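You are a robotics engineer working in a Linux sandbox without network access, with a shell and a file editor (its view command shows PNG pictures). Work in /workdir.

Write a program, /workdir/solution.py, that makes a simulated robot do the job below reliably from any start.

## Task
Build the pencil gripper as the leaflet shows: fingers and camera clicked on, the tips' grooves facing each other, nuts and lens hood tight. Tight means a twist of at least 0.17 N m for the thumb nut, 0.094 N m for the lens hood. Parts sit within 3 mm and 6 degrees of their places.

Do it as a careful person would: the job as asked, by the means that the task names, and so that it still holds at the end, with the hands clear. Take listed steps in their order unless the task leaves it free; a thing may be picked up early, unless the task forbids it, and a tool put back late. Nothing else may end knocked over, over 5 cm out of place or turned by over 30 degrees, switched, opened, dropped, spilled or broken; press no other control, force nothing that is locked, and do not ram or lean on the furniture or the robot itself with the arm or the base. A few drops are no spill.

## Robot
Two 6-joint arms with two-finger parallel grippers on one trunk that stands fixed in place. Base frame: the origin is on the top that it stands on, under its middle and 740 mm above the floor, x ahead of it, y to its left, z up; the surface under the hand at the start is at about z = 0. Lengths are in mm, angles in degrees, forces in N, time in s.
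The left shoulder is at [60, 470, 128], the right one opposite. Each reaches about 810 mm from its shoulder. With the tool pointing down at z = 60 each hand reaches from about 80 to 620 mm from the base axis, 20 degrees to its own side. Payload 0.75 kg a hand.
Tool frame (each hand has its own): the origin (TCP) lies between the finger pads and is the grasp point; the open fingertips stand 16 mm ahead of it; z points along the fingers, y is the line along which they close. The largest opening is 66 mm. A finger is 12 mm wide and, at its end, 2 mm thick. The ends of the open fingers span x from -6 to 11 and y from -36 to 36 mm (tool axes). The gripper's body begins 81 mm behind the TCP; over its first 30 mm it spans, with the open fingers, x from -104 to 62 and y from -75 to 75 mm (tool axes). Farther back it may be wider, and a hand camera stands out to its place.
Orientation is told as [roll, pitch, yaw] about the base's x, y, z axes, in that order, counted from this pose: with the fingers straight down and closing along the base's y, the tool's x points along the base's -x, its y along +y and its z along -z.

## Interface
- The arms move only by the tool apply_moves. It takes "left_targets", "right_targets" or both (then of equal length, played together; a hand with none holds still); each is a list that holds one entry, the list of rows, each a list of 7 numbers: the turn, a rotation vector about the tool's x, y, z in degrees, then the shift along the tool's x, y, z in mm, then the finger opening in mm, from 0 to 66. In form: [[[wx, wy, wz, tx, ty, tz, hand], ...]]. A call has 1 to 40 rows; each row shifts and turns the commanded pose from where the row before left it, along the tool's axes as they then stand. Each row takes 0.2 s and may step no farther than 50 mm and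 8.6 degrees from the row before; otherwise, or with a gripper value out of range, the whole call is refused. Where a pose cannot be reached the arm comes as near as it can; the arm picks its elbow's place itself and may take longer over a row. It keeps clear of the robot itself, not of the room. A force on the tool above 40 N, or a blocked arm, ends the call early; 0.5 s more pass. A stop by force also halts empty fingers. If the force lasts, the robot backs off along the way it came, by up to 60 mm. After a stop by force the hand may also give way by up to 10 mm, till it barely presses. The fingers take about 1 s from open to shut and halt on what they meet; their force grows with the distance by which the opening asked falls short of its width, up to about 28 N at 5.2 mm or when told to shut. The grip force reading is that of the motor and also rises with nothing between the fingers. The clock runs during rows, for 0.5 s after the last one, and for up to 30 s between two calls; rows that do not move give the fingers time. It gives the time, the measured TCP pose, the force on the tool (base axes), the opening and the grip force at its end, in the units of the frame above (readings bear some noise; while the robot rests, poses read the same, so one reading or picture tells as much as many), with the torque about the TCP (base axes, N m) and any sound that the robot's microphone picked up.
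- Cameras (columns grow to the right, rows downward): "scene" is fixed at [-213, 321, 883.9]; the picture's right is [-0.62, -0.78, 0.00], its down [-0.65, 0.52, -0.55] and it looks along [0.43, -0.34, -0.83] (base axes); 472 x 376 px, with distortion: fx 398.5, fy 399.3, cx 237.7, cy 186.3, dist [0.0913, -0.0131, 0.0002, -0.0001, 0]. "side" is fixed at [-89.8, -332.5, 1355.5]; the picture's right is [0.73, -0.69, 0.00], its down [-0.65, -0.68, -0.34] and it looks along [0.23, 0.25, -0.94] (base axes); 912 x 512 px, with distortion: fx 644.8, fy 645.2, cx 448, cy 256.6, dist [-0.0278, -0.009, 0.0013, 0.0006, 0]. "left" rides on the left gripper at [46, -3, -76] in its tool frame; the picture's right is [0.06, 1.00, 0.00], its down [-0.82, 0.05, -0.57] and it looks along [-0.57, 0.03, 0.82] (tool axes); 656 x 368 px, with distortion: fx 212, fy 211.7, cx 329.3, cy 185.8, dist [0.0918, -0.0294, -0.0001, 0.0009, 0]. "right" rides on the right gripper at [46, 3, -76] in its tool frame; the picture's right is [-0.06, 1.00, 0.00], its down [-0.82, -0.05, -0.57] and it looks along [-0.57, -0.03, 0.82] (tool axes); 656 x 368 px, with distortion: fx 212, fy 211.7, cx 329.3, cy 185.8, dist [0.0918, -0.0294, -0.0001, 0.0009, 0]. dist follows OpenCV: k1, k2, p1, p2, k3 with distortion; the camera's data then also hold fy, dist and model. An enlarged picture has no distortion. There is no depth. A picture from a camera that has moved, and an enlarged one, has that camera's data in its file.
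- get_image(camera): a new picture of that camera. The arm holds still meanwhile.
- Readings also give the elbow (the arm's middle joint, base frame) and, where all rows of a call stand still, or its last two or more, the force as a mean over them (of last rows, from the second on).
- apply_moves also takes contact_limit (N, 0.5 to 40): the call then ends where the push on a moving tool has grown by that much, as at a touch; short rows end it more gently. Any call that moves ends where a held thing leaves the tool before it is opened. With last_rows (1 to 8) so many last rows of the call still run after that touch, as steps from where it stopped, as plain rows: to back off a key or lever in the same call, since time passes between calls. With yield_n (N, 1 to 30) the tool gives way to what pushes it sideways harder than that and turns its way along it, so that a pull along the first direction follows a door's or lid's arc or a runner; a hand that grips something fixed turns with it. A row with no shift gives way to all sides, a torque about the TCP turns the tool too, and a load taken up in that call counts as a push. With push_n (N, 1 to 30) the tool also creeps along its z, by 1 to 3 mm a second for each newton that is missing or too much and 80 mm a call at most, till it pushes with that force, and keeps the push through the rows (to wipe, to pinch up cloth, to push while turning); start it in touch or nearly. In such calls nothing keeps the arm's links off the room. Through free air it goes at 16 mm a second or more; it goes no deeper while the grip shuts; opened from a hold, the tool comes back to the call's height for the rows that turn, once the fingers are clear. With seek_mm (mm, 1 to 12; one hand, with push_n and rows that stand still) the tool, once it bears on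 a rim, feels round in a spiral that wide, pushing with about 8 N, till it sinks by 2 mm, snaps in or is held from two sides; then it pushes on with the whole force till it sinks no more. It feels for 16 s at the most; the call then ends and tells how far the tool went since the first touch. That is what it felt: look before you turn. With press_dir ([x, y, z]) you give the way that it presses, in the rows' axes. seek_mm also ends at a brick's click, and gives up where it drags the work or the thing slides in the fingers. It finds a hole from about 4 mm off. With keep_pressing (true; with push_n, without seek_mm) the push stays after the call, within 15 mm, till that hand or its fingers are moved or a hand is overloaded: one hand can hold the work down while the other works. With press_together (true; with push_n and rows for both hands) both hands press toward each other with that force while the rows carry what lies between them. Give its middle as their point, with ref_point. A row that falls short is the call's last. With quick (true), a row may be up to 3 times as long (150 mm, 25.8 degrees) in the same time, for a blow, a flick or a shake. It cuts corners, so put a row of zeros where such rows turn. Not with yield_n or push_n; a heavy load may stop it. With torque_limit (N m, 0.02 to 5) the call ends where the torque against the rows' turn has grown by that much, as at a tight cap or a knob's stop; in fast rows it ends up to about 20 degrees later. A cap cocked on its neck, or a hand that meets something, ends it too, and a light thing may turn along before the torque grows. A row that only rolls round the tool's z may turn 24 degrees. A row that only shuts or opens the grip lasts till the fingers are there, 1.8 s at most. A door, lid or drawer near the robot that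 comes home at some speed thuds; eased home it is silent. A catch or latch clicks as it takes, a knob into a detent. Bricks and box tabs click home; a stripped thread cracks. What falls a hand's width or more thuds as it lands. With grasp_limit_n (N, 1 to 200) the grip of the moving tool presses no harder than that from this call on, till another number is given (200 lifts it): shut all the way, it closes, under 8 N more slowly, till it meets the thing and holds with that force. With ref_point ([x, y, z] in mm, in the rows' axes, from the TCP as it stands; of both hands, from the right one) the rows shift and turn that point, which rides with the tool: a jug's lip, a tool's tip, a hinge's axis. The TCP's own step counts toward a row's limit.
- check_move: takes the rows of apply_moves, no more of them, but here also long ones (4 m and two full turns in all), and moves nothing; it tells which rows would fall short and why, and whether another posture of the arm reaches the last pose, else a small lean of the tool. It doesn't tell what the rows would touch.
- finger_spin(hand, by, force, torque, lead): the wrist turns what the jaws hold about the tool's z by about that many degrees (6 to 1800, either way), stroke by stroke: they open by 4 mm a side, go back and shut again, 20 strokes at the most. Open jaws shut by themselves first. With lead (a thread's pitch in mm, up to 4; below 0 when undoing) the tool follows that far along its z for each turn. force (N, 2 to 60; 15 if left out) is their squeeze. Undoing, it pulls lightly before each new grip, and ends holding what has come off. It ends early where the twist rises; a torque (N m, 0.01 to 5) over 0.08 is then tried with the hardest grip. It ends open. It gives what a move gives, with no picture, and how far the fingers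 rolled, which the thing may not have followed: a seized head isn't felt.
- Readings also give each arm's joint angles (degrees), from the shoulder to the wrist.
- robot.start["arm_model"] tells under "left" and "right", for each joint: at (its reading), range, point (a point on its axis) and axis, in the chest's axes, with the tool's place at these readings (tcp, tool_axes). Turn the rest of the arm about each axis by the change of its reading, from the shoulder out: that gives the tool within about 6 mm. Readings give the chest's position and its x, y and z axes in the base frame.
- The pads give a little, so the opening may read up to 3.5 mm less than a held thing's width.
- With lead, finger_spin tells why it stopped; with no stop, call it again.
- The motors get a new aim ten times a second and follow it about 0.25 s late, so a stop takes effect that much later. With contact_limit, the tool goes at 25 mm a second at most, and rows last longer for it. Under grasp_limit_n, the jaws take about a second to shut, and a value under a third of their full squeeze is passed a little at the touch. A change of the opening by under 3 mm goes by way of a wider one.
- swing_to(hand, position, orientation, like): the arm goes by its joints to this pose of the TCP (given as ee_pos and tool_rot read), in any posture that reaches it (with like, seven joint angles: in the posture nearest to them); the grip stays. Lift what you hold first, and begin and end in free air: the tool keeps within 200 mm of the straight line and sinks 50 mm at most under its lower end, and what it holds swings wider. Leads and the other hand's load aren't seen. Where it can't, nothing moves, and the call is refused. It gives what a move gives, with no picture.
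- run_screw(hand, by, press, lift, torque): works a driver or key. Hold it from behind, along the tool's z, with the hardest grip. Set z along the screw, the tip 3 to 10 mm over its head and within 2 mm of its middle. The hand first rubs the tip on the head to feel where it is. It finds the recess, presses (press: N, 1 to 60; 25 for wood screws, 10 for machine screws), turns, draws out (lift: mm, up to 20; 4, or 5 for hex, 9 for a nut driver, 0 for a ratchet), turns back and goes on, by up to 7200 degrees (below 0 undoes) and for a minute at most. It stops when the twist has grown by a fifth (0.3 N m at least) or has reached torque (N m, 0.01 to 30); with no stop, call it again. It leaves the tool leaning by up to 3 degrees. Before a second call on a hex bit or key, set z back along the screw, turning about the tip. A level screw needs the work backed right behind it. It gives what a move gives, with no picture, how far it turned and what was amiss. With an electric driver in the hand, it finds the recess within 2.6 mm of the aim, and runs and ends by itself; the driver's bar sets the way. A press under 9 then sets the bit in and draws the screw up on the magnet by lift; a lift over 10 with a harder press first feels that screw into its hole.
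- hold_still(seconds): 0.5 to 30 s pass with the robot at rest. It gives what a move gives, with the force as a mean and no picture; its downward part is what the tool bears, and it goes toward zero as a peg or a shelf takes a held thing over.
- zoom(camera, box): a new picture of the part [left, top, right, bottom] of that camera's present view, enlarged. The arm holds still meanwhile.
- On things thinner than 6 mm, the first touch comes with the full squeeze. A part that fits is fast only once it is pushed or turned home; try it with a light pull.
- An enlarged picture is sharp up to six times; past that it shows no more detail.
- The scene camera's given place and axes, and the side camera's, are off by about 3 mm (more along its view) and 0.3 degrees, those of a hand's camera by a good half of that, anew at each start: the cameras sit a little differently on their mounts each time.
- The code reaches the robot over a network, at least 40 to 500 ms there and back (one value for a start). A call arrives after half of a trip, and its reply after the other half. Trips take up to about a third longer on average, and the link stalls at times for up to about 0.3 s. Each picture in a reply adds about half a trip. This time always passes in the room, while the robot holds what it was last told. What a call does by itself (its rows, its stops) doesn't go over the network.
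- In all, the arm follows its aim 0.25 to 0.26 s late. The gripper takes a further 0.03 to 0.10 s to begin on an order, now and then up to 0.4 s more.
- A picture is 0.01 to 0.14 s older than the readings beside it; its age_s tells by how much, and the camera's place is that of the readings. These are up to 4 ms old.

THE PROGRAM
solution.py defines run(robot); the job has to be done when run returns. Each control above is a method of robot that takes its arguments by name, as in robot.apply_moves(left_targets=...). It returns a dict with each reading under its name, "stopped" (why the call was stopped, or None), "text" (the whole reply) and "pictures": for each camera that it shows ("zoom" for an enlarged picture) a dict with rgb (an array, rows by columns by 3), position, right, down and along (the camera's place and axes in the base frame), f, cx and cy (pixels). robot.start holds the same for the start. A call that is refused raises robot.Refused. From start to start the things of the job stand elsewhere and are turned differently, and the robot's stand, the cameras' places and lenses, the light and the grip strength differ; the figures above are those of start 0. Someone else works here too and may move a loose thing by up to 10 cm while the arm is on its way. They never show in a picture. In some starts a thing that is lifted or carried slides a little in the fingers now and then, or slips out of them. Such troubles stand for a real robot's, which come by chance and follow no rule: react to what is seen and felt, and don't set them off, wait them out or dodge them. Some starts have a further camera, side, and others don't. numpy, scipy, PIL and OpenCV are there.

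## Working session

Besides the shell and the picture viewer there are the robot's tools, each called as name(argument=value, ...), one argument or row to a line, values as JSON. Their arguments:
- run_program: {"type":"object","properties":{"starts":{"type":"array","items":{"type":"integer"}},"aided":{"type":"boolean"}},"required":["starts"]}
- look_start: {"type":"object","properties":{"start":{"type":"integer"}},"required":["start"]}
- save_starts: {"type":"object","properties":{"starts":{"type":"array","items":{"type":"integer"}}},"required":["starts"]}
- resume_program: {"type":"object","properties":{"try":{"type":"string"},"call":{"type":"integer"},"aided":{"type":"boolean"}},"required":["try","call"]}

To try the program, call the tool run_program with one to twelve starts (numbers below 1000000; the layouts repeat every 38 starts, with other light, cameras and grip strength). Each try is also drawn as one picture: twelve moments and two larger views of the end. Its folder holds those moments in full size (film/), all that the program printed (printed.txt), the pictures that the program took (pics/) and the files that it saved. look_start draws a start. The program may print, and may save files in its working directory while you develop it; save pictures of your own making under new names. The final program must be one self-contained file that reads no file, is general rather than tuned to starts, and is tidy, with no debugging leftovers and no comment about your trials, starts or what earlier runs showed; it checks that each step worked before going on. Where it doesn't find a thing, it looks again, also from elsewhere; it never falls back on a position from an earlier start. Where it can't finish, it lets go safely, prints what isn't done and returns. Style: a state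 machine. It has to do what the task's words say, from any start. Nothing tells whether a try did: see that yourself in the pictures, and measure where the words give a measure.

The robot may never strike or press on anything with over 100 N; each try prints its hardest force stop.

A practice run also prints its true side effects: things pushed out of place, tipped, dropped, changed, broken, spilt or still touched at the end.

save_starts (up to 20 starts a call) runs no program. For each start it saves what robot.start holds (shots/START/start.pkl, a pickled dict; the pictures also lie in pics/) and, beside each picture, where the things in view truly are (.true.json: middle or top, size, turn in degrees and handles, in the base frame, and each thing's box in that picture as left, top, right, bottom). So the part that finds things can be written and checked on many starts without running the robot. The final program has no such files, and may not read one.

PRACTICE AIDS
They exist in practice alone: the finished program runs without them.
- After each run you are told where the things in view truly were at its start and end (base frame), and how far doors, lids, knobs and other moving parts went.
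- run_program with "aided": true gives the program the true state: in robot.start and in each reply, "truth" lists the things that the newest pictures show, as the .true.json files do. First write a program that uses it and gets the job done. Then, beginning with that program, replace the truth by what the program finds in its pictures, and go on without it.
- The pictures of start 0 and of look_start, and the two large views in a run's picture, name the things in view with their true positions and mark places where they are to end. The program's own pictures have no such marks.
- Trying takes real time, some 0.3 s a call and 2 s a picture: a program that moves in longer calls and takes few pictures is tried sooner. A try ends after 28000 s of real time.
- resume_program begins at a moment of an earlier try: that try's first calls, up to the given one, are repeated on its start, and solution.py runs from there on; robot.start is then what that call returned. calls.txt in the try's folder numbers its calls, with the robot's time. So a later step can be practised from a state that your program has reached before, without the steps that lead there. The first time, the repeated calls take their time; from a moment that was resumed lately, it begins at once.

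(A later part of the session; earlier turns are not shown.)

```bash
cd /workdir/dev; sed -n 351,680p p_job.py
```

```text
            return self.lay_aside
        if errand.spot is not None:
            self.travel(errand.arm, self.target(20))
            self.sight(15)
            return self.rethink if self.has_slid() else self.set_down
        if step.kind in SLIDING and STEPS[step.on].kind in SLIDING:
            above = self.target(step.hover + 15)
            self.travel(errand.arm, pose(-28 * unit(above[:3, 0] * (1, 1, 0))) @ above)
            self.sight_seat(28, 1.0)
        if not self.has_slid():
            self.travel(errand.arm, self.target(step.hover))
            self.sight_seat(45)
        return self.rethink if self.has_slid() else self.align

    def set_down(self):
        errand = self.errand
        arm, part = errand.arm, errand.part
        if not (arm.move(self.target(3), 6) and arm.move(self.target(-2), 3, rest=3, free=False)):
            raise Trouble('the way down to the table was stopped')
        shift = part.middle() - carry(self.place(), part.kind.centre)
        arm.grip(errand.put.opening)
        part.put_down(None, at(*shift[:2]) @ self.place(), on_table(self.place(), 1.5, 3))
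        self.rise(arm, 45)
        return self.choose

    def lay_aside(self):
        """Lowers a part whose pose in the hand is unknown or of no use onto a free place, leaning so that it
        rather comes to lie upright, and lets it lie as it will."""
        arm, part, terrain = self.errand.arm, self.errand.part, terrain_of(self.cell)
        roll = max((0, 35, -35), key=lambda roll: (DOWN[:3, :3] @ rot((roll * DEG, 0, 0)) @ part.local[:3, 2])[2] - abs(roll) / 90)
        tool = DOWN @ pose(turn=rot((roll * DEG, 0, 0)))
        depth = -min(carry(tool @ part.local, part.kind.shape.corners())[:, 2].min() + 2, carry(tool, hand_points(WIDEST))[:, 2].min() - 3)
        for place in free_places(terrain, part.kind.radius + 25):
            low = at(*place, depth) @ tool
            if strain(arm, low) < 1 and terrain.clearance(carry(low, hand_points(WIDEST)), 12) > 0:
                self.travel(arm, raised(low, part.kind.radius + 15), room=part.kind.radius)
                arm.move(low, 4, free=False, contact_limit=9)
                break
        arm.grip(arm.width + 16)
        self.forget(part)
        self.refuted = []
        self.rise(arm, 45)
        return self.choose

    # ---- mounting it

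    def align(self):
        arm, step = self.errand.arm, self.step
        tolerance = (step.play, step.play, 2.5, 1.0, 1.0, 0.45 if step.kind.radius > 30 else 1.0)
        if not arm.move(self.target(step.entry + 6), 5):
            raise Trouble('a move was stopped')
        for attempt in range(4):
            goal = self.target(step.entry - 0.5)
            if not arm.settle(goal, carry(goal @ self.errand.part.local, step.lead), tolerance, 5.5) and attempt:
                break
            self.sight_seat(12)
            if self.has_slid():
                return self.rethink
        arm.dip(self.height() - step.entry + 3)
        if self.height() > step.entry - 1:
            arm.dip(3)
        return self.insert

    def lower(self, height):
        self.errand.arm.move(self.target(height), 4, rest=3, free=False)

    def insert(self):
        """Lowers the part till it bears; where it catches on the way, it is wiggled."""
        step, stalls = self.step, 0
        while self.height() > step.bears + (2.5 if stalls else 1.2):
            before = self.height()
            self.lower(max(before - 8, step.bears - 4 - 2 * stalls))
            if before - self.height() < 0.4:
                stalls += 1
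                if stalls > 3:
                    raise Trouble(f'the {step.kind.name} does not go in')
                self.wiggle(1.0 + stalls)
        return self.press

    def wiggle(self, radius):
        """Circles the command while the part bears lightly on what stops it."""
        arm, centre = self.errand.arm, self.target(self.height() - 3)
        angles = np.linspace(0, 4 * np.pi, 17)
        path = [arm.joints_for(pose(radius * np.sin(t / 4) * np.array([np.cos(t), np.sin(t), 0])) @ centre) for t in angles]
        arm.follow([q for q in path if q is not None] or [arm.joints], rest=3, free=False)

    def press(self):
        """Presses the part home, and one that clicks harder and harder till it does."""
        step = self.step
        for depth in PRESSES:
            self.lower(self.height() - depth)
            self.fastened = step.clicks and self.cell.link.clicks > self.clicks
            if self.height() < -3.2 and not self.fastened:
                raise Trouble(f'the {step.kind.name} has gone down beside its seat')
            if self.fastened or not step.clicks:
                return self.start_thread if step.kind.threaded else self.centre if step.kind in SLIDING else self.release
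        raise Trouble(f'the {step.kind.name} does not click')

    def centre(self):
        """Pressing may have moved the jaws along their guide; the held part leads them back to the middle."""
        arm, part = self.errand.arm, self.errand.part
        start = (inv(self.base.pose()) @ part.pose())[0, 3]
        goal = about(self.base.pose(), at(x=self.step.seat[0, 3] - start)) @ arm.pose()
        arm.settle(goal, part.middle(), (0.9, 0.9, 2, 2, 2, 2), tries=5, free=False)
        moved = ((inv(self.base.pose()) @ part.pose())[0, 3] - start) * self.step.seat[0, 0]
        for step, other in self.mounted.items():
            other.local = other.local @ (at(x=moved) if step.kind in SLIDING else at(yaw=-moved / PITCH_RADIUS / DEG * (step.kind is PINION)))
        return self.release

    def screwing_pose(self):
        """The tool on the thread's axis, turned as it is now."""
        arm = self.errand.arm
        return at(*self.seat()[:3, 3], yaw_of(arm.pose() @ DOWN)) @ at(z=self.step.kind.grips[0][2] + 12) @ DOWN

    def roll_range(self):
        """From where to where the last joint may turn with the open fingers clear, in the sense that tightens."""
        arm, terrain, tool = self.errand.arm, terrain_of(self.cell), self.screwing_pose()
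        here, points = arm.joints[5], hand_points(self.errand.hold.width + 8)
        for margin in (4, 1):
            ends = []
            for way in (-arm.sign, arm.sign):
                angle = here
                while abs(angle + 5 * way) < 160 and terrain.clearance(carry(tool @ at(yaw=arm.sign * (angle + 5 * way - here)), points), margin) > -1:
                    angle += 5 * way
                ends.append(angle)
            if abs(ends[1] - ends[0]) >= 45:
                break
        return ends

    def regrip(self, angle):
        """Opens, turns back to this angle, makes up for any drift of the hand, and shuts again."""
        arm, width = self.errand.arm, self.errand.hold.width
        arm.play([], width + 8, rest=3)
        arm.roll(angle, 22)
        goal = self.screwing_pose()
        if arm.settle(goal, carry(goal, (0, 0, 12)), (1.1, 1.1, 2.0, 2, 2, 10), tries=5):
            arm.grip(width + 8)
        arm.play([], 0, rest=3)
        if arm.width < width - 4.5:
            raise Trouble(f'the fingers missed the {self.step.kind.name}')

    def start_thread(self):
        arm = self.errand.arm
        self.strokes, self.idle_twists, self.turned = self.roll_range(), [], 0.0
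        arm.grip(0)
        arm.roll(self.strokes[1], 10, torque_limit=0.08)
        if not self.holding():
            raise Trouble(f'the {self.step.kind.name} has left the hand')
        arm.grip(self.errand.hold.width + 8)
        self.leave_in_seat()
        self.on_thread = True
        return self.run_down

    def run_down(self):
        """Turns the part stroke by stroke till the twist rises."""
        arm, (first, last) = self.errand.arm, self.strokes
        while self.turned < 12 * 360:
            self.regrip(first)
            self.turned += max(abs(last - first), 20)
            if not arm.roll(last, 10, torque_limit=0.08):
                return self.tighten
            self.idle_twists.append(arm.twist)
        self.on_thread = False
        raise Trouble(f'the {self.step.kind.name} does not come tight')

    def tighten(self):
        """Turns on in small steps till the twist is well over what is asked, or as high as the fingers can give."""
        arm, (first, last), tight = self.errand.arm, self.strokes, self.step.kind.tight
        friction, stroke = np.clip(np.median(self.idle_twists or [0.05]), 0, 0.15), min(75, abs(last - first))
        for _ in range(4):
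            self.regrip(first)
            twists = [0.0, 0.0]
            for angle in np.linspace(first, first + arm.sign * stroke, int(stroke / 3) + 2)[1:]:
                arm.roll(angle, 4)
                twists.append(arm.twist - friction)
                self.fastened = np.mean(twists[-3:]) > 1.2 * tight + 0.035
                if self.fastened:
                    return self.leave_thread
            if np.mean(twists[-5:]) < 0.4 * tight:
                return self.run_down
        self.fastened = np.mean(twists[-5:]) > tight
        if not self.fastened:
            raise Trouble(f'the fingers slip on the {self.step.kind.name}')
        return self.leave_thread

    def leave_thread(self):
        """Lets go without a pull. If what carries the thread was heard to come out of its catch, it is pressed home first."""
        arm = self.errand.arm
        for depth in PRESSES:
            if self.cell.link.clicks < self.clicks:
                arm.move(raised(arm.pose(), -depth), 4, rest=3, free=False)
                arm.grip(0)
        arm.play([], self.errand.put.opening, rest=3)
        return self.release

    def leave_in_seat(self):
        self.errand.part.put_down(self.base, inv(self.base.pose()) @ self.seat(), SEATED + self.step.free)

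    def release(self):
        self.errand.arm.grip(self.errand.put.opening)
        self.leave_in_seat()
        self.rise(self.errand.arm, 45)
        return self.verify

    # ---- checking it

    def examine(self, arm, step, part, yaws):
        """Looks at a part on the base, from here (None) or with the hand turned so, till it shows in its seat.
        Tells whether it does; None if it doesn't show at all."""
        expected, astray = part.local, None
        for yaw in yaws:
            if yaw is None or self.watch(arm, part.middle(), 190, yaw=yaw, oblique=20):
                picture = arm.eye.aim(part.corners(), 20)
                arm.eye.see(picture, self.base, 0.5)
                fit = arm.eye.refit(picture, part, [], ASTRAY)
                proved = proof(picture, part.shape().placed(fit.T), arm.eye.screen(picture, [part])) > PROVED
                if proved and arm.eye.see(picture, part, 0.5, fit) and part.local[2, 3] > step.seat[2, 3] - 4:
                    if (abs(twist_between(step.seat, part.local)) < step.slack * (1 + 0.05 * self.troubles)).all():
                        return True
                    astray = part.local
                part.put(self.base, expected, SEATED + step.free)
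        if astray is not None:
            part.put(self.base, astray, spread(2, 3))
        return None if astray is None else False

    def unseat(self, part, shown):
        """Makes a loose part of one that is not fast in its seat."""
        if shown is None:
            self.forget(part)
        else:
            part.put_down(None, part.pose(), spread(2, 3), propped=True)
            part.score = SURE

    def verify(self):
        arm, part, step = self.errand.arm, self.errand.part, self.step
        self.travel(arm, arm.pose(), WIDEST)
        seated = self.examine(arm, step, part, (None, 0, 70 * arm.sign))
        if self.fastened or seated and not step.fastens:
            self.mounted[step] = part
            self.bed_down(step, part)
            self.begin_step()
            return self.choose
        if self.on_thread and seated is not None:
            return self.return_to_thread
        self.on_thread = False
        self.unseat(part, seated)
        self.errand = None
        raise Trouble(f'the {step.kind.name} is not fast in its seat')

    def bed_down(self, step, part):
        """A part in its seat lies at the seat's height, and a plate lies level."""
        level = at(*part.local[:2, 3], step.seat[2, 3], yaw_of(part.local))
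        sureness = np.diag(np.r_[0, 0, 1 / 0.25, np.ones(2) * (step.kind in PLATES) / (0.2 * DEG), 0] ** 2)
        self.cell.estimate.learn(self.base, part, level, sureness, np.zeros(6), 0)

    def inspect(self):
        """After a part would not go in, looks whether what lies open to view of the loosely mounted parts still sits right."""
        self.suspect, terrain = False, terrain_of(self.cell)
        for step, part in list(self.mounted.items())[::-1]:
            if not step.fastens and (terrain.gaps(part.corners(), 1) > -1.5).mean() > 0.25:
                arm = self.nearest_arm(part.middle())
                if self.examine(arm, step, part, (0, 70 * arm.sign)) is False:
                    del self.mounted[step]
                    self.unseat(part, False)
                    break
        return self.choose

    # ---- trouble and the end

    def recover(self, trouble):
        print(trouble)
        self.troubles += 1
        if self.troubles > PATIENCE + 4:
            return self.let_go
        return self.choose if self.errand is None else self.back_off

    def back_off(self):
        """Lifts the hand clear. With the part still in it, it tries again, or by way of the table; else the part is looked for."""
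        errand = self.errand
        arm, part = errand.arm, errand.part
        at_seat = errand.spot is None and errand.put is not None and self.near_base(part)
        if part.held and not self.fastened and self.holding():
            self.failures += 1
            self.rise(arm, np.clip(self.step.hover - self.height(), 10, 90) if at_seat else 15)
            if self.troubles > PATIENCE or self.failures % 4 == 0 or not self.grip_fits():
                return self.lay_aside
            if self.failures % 4 == 3 and at_seat:
                self.suspect = True
                self.shunned.append((arm, self.target(0)))
                return self.rethink
            return self.review
        if part.held and at_seat:
            self.suspect = not self.fastened
            self.leave_in_seat()
        elif part.parent is not self.base and part in self.cell.things:
            self.forget(part)
        arm.grip(max(arm.opening or arm.width + 6, errand.hold.width + 5))
        self.rise(arm, 45)
        return self.verify if part.parent is self.base and part in self.cell.things and self.troubles <= PATIENCE else self.choose

    def near_base(self, part):
        return norm((part.middle() - self.base.middle())[:2]) < 100

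    def return_to_thread(self):
        """Brings the open hand down round the part on its thread again."""
        arm = self.errand.arm
        tool = self.seat() @ self.errand.put.turn @ self.errand.hold.tool
        self.travel(arm, raised(tool, 45), self.errand.hold.width + 8)
        arm.move(self.screwing_pose(), 5)
        return self.run_down

    def finish(self):
        self.park(*self.cell.arms)
        return self.report

    def let_go(self):
        """The last resort: opens the hands and draws them up, as far as the robot will."""
        for arm in self.cell.arms:
            with contextlib.suppress(Trouble, self.cell.link.robot.Refused):
                arm.grip(arm.width + 12)
                self.rise(arm, 60)
        return self.report

    def report(self):
        left = [step.kind.name for step in self.remaining()]
        print('not mounted: ' + ', '.join(left) if left else 'the gripper is built')


def run(robot):
    Job(robot).run()
```

```bash
cd /workdir/dev; cat p_plan.py
```

```text
from p_find import *

# ---------------------------------------------------------------- planning

def lattice(low, high, step):
    axes = [np.linspace(a, b, int(np.ceil((b - a) / step)) + 1) for a, b in zip(low, high)]
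    return np.stack(np.meshgrid(*axes, indexing='ij'), -1).reshape(-1, len(axes))


def finger_points():
    levels = np.array([(-70, -22, 27, 4, 32), (-52, -26, 31, 4, 34), (-44, -23, 28.5, 4, 34), (-38, -20, 24, 4, 32),
                       (-30, -17.5, 17.5, 4, 23), (16, -1.5, 8.7, 0, 1.7)])
    points = []
    for z in np.r_[-70:-10:6, -10:17:2]:
        back, front, inner, outer = (np.interp(z, levels[:, 0], column) for column in levels.T[1:])
        points.append(lattice((back, inner, z), (front, outer, z), 5))
    return np.concatenate(points)


FINGER_POINTS = finger_points()
BODY_POINTS = np.concatenate([lattice(low, high, 7) for low, high in (
    ((-25, -77, -72), (25, 77, -72)), ((-110, -22, -94), (-25, 22, -94)), ((25, -22, -72), (62, 22, -72)),
    ((-115, -50, -135), (70, 50, -135)))])
HAND_ENDS = np.array([(x, side * y, z, 1) for side in (-1, 1) for x, y, z in (
    (3, 35, 16), (-26, 67, -52), (31, 67, -52), (-25, 77, -72), (25, 77, -72), (62, 22, -72))]).T


@functools.lru_cache
def hand_points(opening):
    one = FINGER_POINTS + (0, opening / 2, 0)
    return np.concatenate([one, one * (1, -1, 1), BODY_POINTS])


class Terrain:
    """The height of what stands on each square millimetre of the table, grown sideways by several margins."""
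    CORNER, SIZE, MARGINS = Ground.CORNER, Ground.SIZE, (1, 4, 12)

    def __init__(self, things, unknown):
        height = np.kron(unknown, np.ones((Ground.STEP,) * 2)).astype(np.float32)
        for thing in things:
            low, relief = self.relief(thing)
            first, last = np.clip([low - self.CORNER, low - self.CORNER + relief.shape], 0, self.SIZE)
            skip = first - (low - self.CORNER)
            patch = height[first[0]:last[0], first[1]:last[1]]
            np.maximum(patch, relief[skip[0]:skip[0] + patch.shape[0], skip[1]:skip[1] + patch.shape[1]], out=patch)
        self.maps = {m: cv2.dilate(height, round_kernel(2 * m + 1)) for m in self.MARGINS}

    @staticmethod
    def relief(thing):
        T = thing.pose()
        if thing.relief is None or abs((T - thing.relief[0])[:3] * (60, 60, 60, 1)).max() > 0.5:
            shape, far = thing.shape().placed(T), 1e5
            low, high = np.floor(shape.corners().min(0)[:2]), np.ceil(shape.corners().max(0)[:2])
            above = pose((*low, far)) @ np.diag([1.0, -1, -1, 1])
            depth = shape.placed(inv(above)).cast(lattice((0, 0), high - low, 1) * (1, -1) / far)[0]
            thing.relief = T, low.astype(int), np.maximum(far - depth, 0).reshape((high - low).astype(int) + 1)
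        return thing.relief[1:]

    def gaps(self, points, margin):
        """How high the points are above what lies within the margin of them."""
        x, y = ((points[:, k] + (0.5 - self.CORNER[k])).astype(int) for k in (0, 1))
        return points[:, 2] - self.maps[margin].take(x * self.SIZE[1] + y, mode='clip')

    def clearance(self, points, margin):
        return self.gaps(points, margin).min()

    def bears(self, kind, T, slack):
        """Whether a thing at T neither floats over what is there nor sinks into it."""
        corners = carry(T, kind.shape.corners())
        return self.clearance(corners, 12) < slack and np.percentile(self.gaps(corners, 1), 60) > -slack and corners[:, 2].min() > -slack


def comfortable(q, spare=0):
    """Within the joints' range, not at full stretch, nor with the upper arm leaning far back, where the room is unknown."""
    return ((q > JOINT_RANGE[0] + spare) & (q < JOINT_RANGE[1] - spare)).all(-1) & (q[..., 2] > 20) & (q[..., 1] > -14)


def strain(arm, T):
    """How ill a pose, or each of many, suits an arm; infinite where it lies beyond it.
    The robot keeps the hand well off the arm's own pedestal."""
    q, wrist = arm.solve(T), T[..., :3, 3] - HAND * T[..., :3, 2] - arm.shoulder[:3, 3]
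    x, y, z = np.moveaxis((T @ HAND_ENDS)[..., :3, :], -2, 0)
    room = (np.hypot(x - arm.shoulder[0, 3], y - arm.shoulder[1, 3]) + 0.2 * np.maximum(0, z - 60)).min(-1)
    cost = (np.maximum(0, norm(wrist) - 555) / 20 + np.maximum(0, 200 - norm(wrist[..., :2])) / 20
            + (np.maximum(0, 122 - room) / 6) ** 2 + 0.1 * (q[..., 5] / 170) ** 2)
    return np.where(comfortable(q, 3.5), cost, np.inf)


def joints_near(arm, T):
    """Joints that bring the tool's point to T's, with the hand leaning to or from the shoulder as far as that takes."""
    out = (T[:3, 3] - arm.shoulder[:3, 3]) * (1, 1, 0)
    across = unit(np.cross(out, (0, 0, 1))) * (1 if norm(out) > 380 else -1)
    for lean in range(0, 60, 2):
        q = arm.solve(pose(T[:3, 3], rot(across * lean * DEG) @ T[:3, :3]))
        if comfortable(q):
            return q
    return None


def raised(T, height):
    return pose((0, 0, height)) @ T


def upright_leg(arm, T, rise, up=np.array([0, 0, 1])):
    """Joint angles along the way straight up from T, without T itself."""
    leg = [joints_near(arm, pose(dz * up) @ T) for dz in np.linspace(0, rise, int(abs(rise) / 8) + 2)[1:]]
    if any(q is None for q in leg):
        raise Trouble('a pose is out of reach')
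    return leg


def route(arm, goal, terrain, points, gap, slope):
    """Legs of joint angles that lead up, across and down to the joints of the goal. On the way across, the points
    keep the gap to what lies under them and no more, as far as that slope allows, or else a steep one;
    high things are gone round."""
    start = arm.joints
    first, last = arm.pose_at(start), arm.pose_at(goal)
    way = last[:3, 3] - first[:3, 3]
    shares = np.linspace(0, 1, int(max(norm(way) / 15, abs(goal - start).max() / 6)) + 2)
    across = [arm.pose_at(start + t * (goal - start)) for t in shares]
    aside, inward = unit(np.cross(way, (0, 0, 1))), unit((arm.shoulder - last)[:3, 3] * (1, 1, 0))
    bulges = [np.zeros(3)] + [size * side for size in (50, 100) for side in (aside, -aside, inward)]
    for margin in Terrain.MARGINS[::-1]:
        options = []
        for bulge in bulges:
            poses = [pose(bulge * min(1, 3 * t, 3 - 3 * t)) @ T for t, T in zip(shares, across)]
            needs = np.array([T[2, 3] + gap - terrain.clearance(carry(T, points), margin) for T in poses])
            needs[[0, -1]] = np.maximum(needs[[0, -1]], (first[2, 3], last[2, 3]))
            along = np.r_[0, np.cumsum(norm(np.diff([T[:2, 3] for T in poses], axis=0)) + 1)]
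            for steep, rise in itertools.product((0, 2), (0, 15, 40, 80)):
                heights = rise + (needs - (slope + steep) * np.maximum(abs(along[:, None] - along) - 20, 0)).max(1)
                options.append(((steep, heights[1:] @ np.diff(along) + 200 * heights.max()),
                                [raised(T, height - T[2, 3]) for T, height in zip(poses, heights)]))
        for _, poses in sorted(options, key=lambda option: option[0]):
            level = list(itertools.takewhile(lambda q: q is not None, (joints_near(arm, T) for T in poses)))
            if len(level) == len(poses) and all(terrain.clearance(carry(arm.pose_at(q), points), margin) > gap - 4 for q in level):
                up, down = (upright_leg(arm, T, arm.pose_at(q)[2, 3] - T[2, 3]) for T, q in ((first, level[0]), (last, level[-1])))
                return [leg for leg in ([start, *up], level, [*down[::-1], goal]) if np.ptp(leg, axis=0).max() > 0.05]
    raise Trouble('no clear way was found')


def viewpoint(arm, spot, distance, terrain, yaw=0, lowest=0.0, oblique=0.0):
    """The tool's pose for a view of the spot that is as nearly so oblique as the arm can make it, if any."""
    options, points = [], hand_points(WIDEST)
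    for lean, tilt in lattice((-42, -30), (42, 30), 6):
        T = at(yaw=yaw) @ pose(turn=rot((tilt * DEG, 0, 0))) @ DOWN @ pitched(lean)
        slant = np.arccos(-T[2, :3] @ SIGHT) / DEG
        options.append((((slant - oblique) / 15) ** 2 + (tilt / 15) ** 2 + (lean / 100) ** 2, pose(spot - carry(T, LENS + distance * SIGHT)) @ T))
    least, best = np.inf, None
    for cost, T in sorted(options, key=lambda option: option[0]):
        if cost < least and T[2, 3] >= lowest:
            cost += strain(arm, T)
            if cost < least and terrain.clearance(carry(T, points), 12) > 25:
                least, best = cost, T
    return best


class Hold:
    """A way to hold a part: the tool's pose in the part's axes, the part's width there, and how ill it serves."""

    def __init__(self, tool, width, cost, rough=False):
        self.tool, self.width, self.cost, self.rough = tool, width, cost, rough
        self.straight = not rough and lean_of(tool) < 3 and tool[2, 2] < 0 and norm(carry(tool, (0, 0, 12))[:2]) < 2.5


def holds(kind):
    axes = {'x': at(yaw=90), 'y': SAME, 'z': pose(turn=rot((90 * DEG, 0, 0)))}
    fine, coarse = (*range(-170, -30, 10), -45, *range(-32, 33, 8), 45, *range(40, 181, 10)), range(-180, 180, 15)
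    for rank, (*point, axis, width) in enumerate([*kind.grips, *kind.rough]):
        rough = rank >= len(kind.grips)
        for flip, pitch in itertools.product((0, 180) if kind.period == 360 or axis == 'z' else (0,), coarse if rough else fine):
            ends = pose((0 if kind.threaded and not pitch else -3, 0, -11 - 3.5 * abs(np.sin(pitch * DEG))))
            yield Hold(pose(point) @ axes[axis] @ at(yaw=flip) @ DOWN @ pitched(pitch) @ ends, width, 3 if rough else 0.5 * rank, rough)


class Stance:
    """A hand at a part: how ill it serves, the turn of the part's symmetry that it uses, and the fingers' opening."""

    def __init__(self, cost, turn=SAME, opening=None):
        self.cost, self.turn, self.opening = cost, turn, opening


class Errand:
    """An arm takes a part and brings it to its seat, or to a spot on the table where it can be taken better.
    With no stance to put it down in, it is just laid aside."""

    def __init__(self, cost, arm, part, hold, take, spot, put):
        self.cost, self.arm, self.part, self.hold, self.take, self.spot, self.put = cost, arm, part, hold, take, spot, put

    def grasp_pose(self):
        return self.part.pose() @ self.take.turn @ self.hold.tool


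# The gaps beside the part, the margins round the fingers, and how ill those serve.
PICKING = ((7, 12, 0), (5, 4, 0.4), (4, 1, 1.5), (2.5, 1, 3))
PLACING = ((4, 4, 0), (3, 1, 0.7), (1.5, 1, 2))
RELAY_COST = 3.0


class Planner:
    """Finds the least ill ways to move a part, which may be in a hand already. Shunned tool poses cost more."""

    def __init__(self, cell, shunned, part, hold=None):
        self.arms, self.kind, self.shunned, self.part = cell.arms, part.kind, shunned, part
        self.terrain, self.holds = terrain_of(cell, part), [*holds(part.kind), *([hold] if hold else [])]
        self.tools = np.array([each.tool for each in self.holds])
        if hold:
            self.takes = {(arm, hold): Stance(0) for arm in self.arms if arm.tool is part.parent}
        else:
            self.takes = self.stances(part.pose(), part.kind.likes, 20, PICKING, keep_near=0.5)

    def stances(self, T, turns, rise, gaps, sink=0.0, keep_near=0.0):
        """For each arm and hold, the best way to have it on the part at T, and to rise from there.
        The finger ends may meet things over the last sink mm."""
        found, tools = {}, T @ np.array(turns)[:, None] @ self.tools
        turn, hold = np.nonzero((tools[..., 2, 2] < -0.6) & (abs(tools[..., 2, 1]) < (0.7 if self.part.propped else 0.25)))
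        tools = tools[turn, hold]
        for arm in self.arms:
            costs = (lean_of(tools) / 20 + np.maximum(strain(arm, tools), strain(arm, raised(tools, rise)))
                     + keep_near * (1 - nearness(raised(tools, 45), arm.pose()))
                     + sum(5 * nearness(tools, other) for who, other in self.shunned if who is arm))
            for i, (gap, margin, extra) in itertools.product(np.argsort(costs)[:np.isfinite(costs).sum()], gaps):
                key, opening = (arm, self.holds[hold[i]]), min(self.holds[hold[i]].width + 2 * gap, WIDEST)
                if key not in found or costs[i] + extra < found[key].cost:
                    if self.terrain.clearance(carry(tools[i], hand_points(opening)), margin) > 0.3 - sink:
                        found[key] = Stance(costs[i] + extra, turns[turn[i]], opening)
        return found

    def spots(self, room):
        """For one free place after the other, the ways in which the part can be laid there."""
        kind, upright = self.kind, any(hold.straight for _, hold in self.takes) and self.part.pose()[2, 2] > 0.9
        lays = [at()] * (kind is not BOARD) + [lay for lay in kind.lays if not upright and lay[2, 2] < 0.9]
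        for place in free_places(self.terrain, 0.8 * kind.radius + room):
            spots = [at(*place, 0, yaw) @ at(*-carry(lay, kind.centre)[:2]) @ lay
                     for lay in lays for yaw in range(0, 360 if lean_of(lay) > 1 else kind.period or 1, 30)]
            spots = [T for T in spots if self.terrain.clearance(carry(T, lattice(kind.low - 6, kind.high + 6, 12)) * (1, 1, 0), 12) >= 0]
            yield [(T, self.stances(T, kind.likes, 20, PICKING)) for T in spots]

    def best(self, *options):
        """The least ill errand. Each option tells, for an arm and a hold, the cost of the way on, its first spot and the stance there."""
        errands = [Errand(hold.cost + take.cost + ways[arm, hold][0], arm, self.part, hold, take, *ways[arm, hold][1:])
                   for ways in options for (arm, hold), take in self.takes.items() if (arm, hold) in ways]
        return min(errands, key=lambda errand: errand.cost, default=None)

    def to_seat(self, step, seat, detour):
        """The way to the seat, by spots on the table if need be; such a detour is worth so much."""
        direct = {(arm, hold): (put.cost + max(0, lean_of(hold.tool) - 34) / 2, None, put)
                  for (arm, hold), put in self.stances(seat, self.kind.turns, step.entry + 6, PLACING, step.sink).items()
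                  if hold.straight or not (hold.rough or self.kind.threaded)}
        if not self.takes or not direct:
            return None
        enough = (RELAY_COST + 0.7 + min(way[0] for way in direct.values())
                  + min(take.cost + hold.cost for (_, hold), take in self.takes.items()))
        at_once = {key: (cost + detour, *way) for key, (cost, *way) in direct.items()}
        relayed, known, more, none = {}, [], self.spots(0), (np.inf,)
            errand = self.best(at_once, relayed)
            if errand and errand.cost < enough + 0.4 * tried ** 2:
                break
            known += next(more, [])
            for spot, stances in 3 * known:
                rest = RELAY_COST + min((stance.cost + key[1].cost + min(direct.get(key, none)[0], relayed.get(key, none)[0])
                                         for key, stance in stances.items()), default=np.inf)
                for key, stance in stances.items():
                    if stance.cost + rest < relayed.get(key, none)[0]:
                        relayed[key] = stance.cost + rest, spot, stance
        return self.best(at_once, relayed) or self.best(dict.fromkeys(self.takes, (100, None, None)))

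    def out_of_the_way(self):
        for spots in itertools.islice(self.spots(25), 6 * bool(self.takes)):
            errand = self.best(*({key: (put.cost - 3 * spot[2, 2], spot, put) for key, put in puts.items()} for spot, puts in spots))
            if errand:
                return errand
        return None


def free_places(terrain, radius):
    """Places on the table with so much room round them, the handiest first."""
    taken, patch = [], np.concatenate([ring(disc(2 * share * radius), 0) for share in (0.2, 0.6, 1)])
    for place in sorted(lattice((90, -350), (440, 350), 25), key=lambda place: norm((place - (170, 0)) * (0.6, 1))):
        if terrain.clearance(patch + (*place, 0), 12) >= 0 and all(norm(place - other) > 30 for other in taken):
            taken.append(place)
            yield place


def nearness(A, B):
    """One for the same pose, fading as the two differ."""
    angle = np.arccos(np.clip(((A[..., :3, :3] * B[:3, :3]).sum((-2, -1)) - 1) / 2, -1, 1))
    return np.exp(-(norm(A[..., :3, 3] - B[:3, 3]) / 30) ** 2 - (angle / (20 * DEG)) ** 2)


def terrain_of(cell, without=None, known_only=False):
    things = [thing for thing in cell.things if thing is not without and not thing.held]
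    return Terrain(things, cell.ground.height * (not known_only))
```

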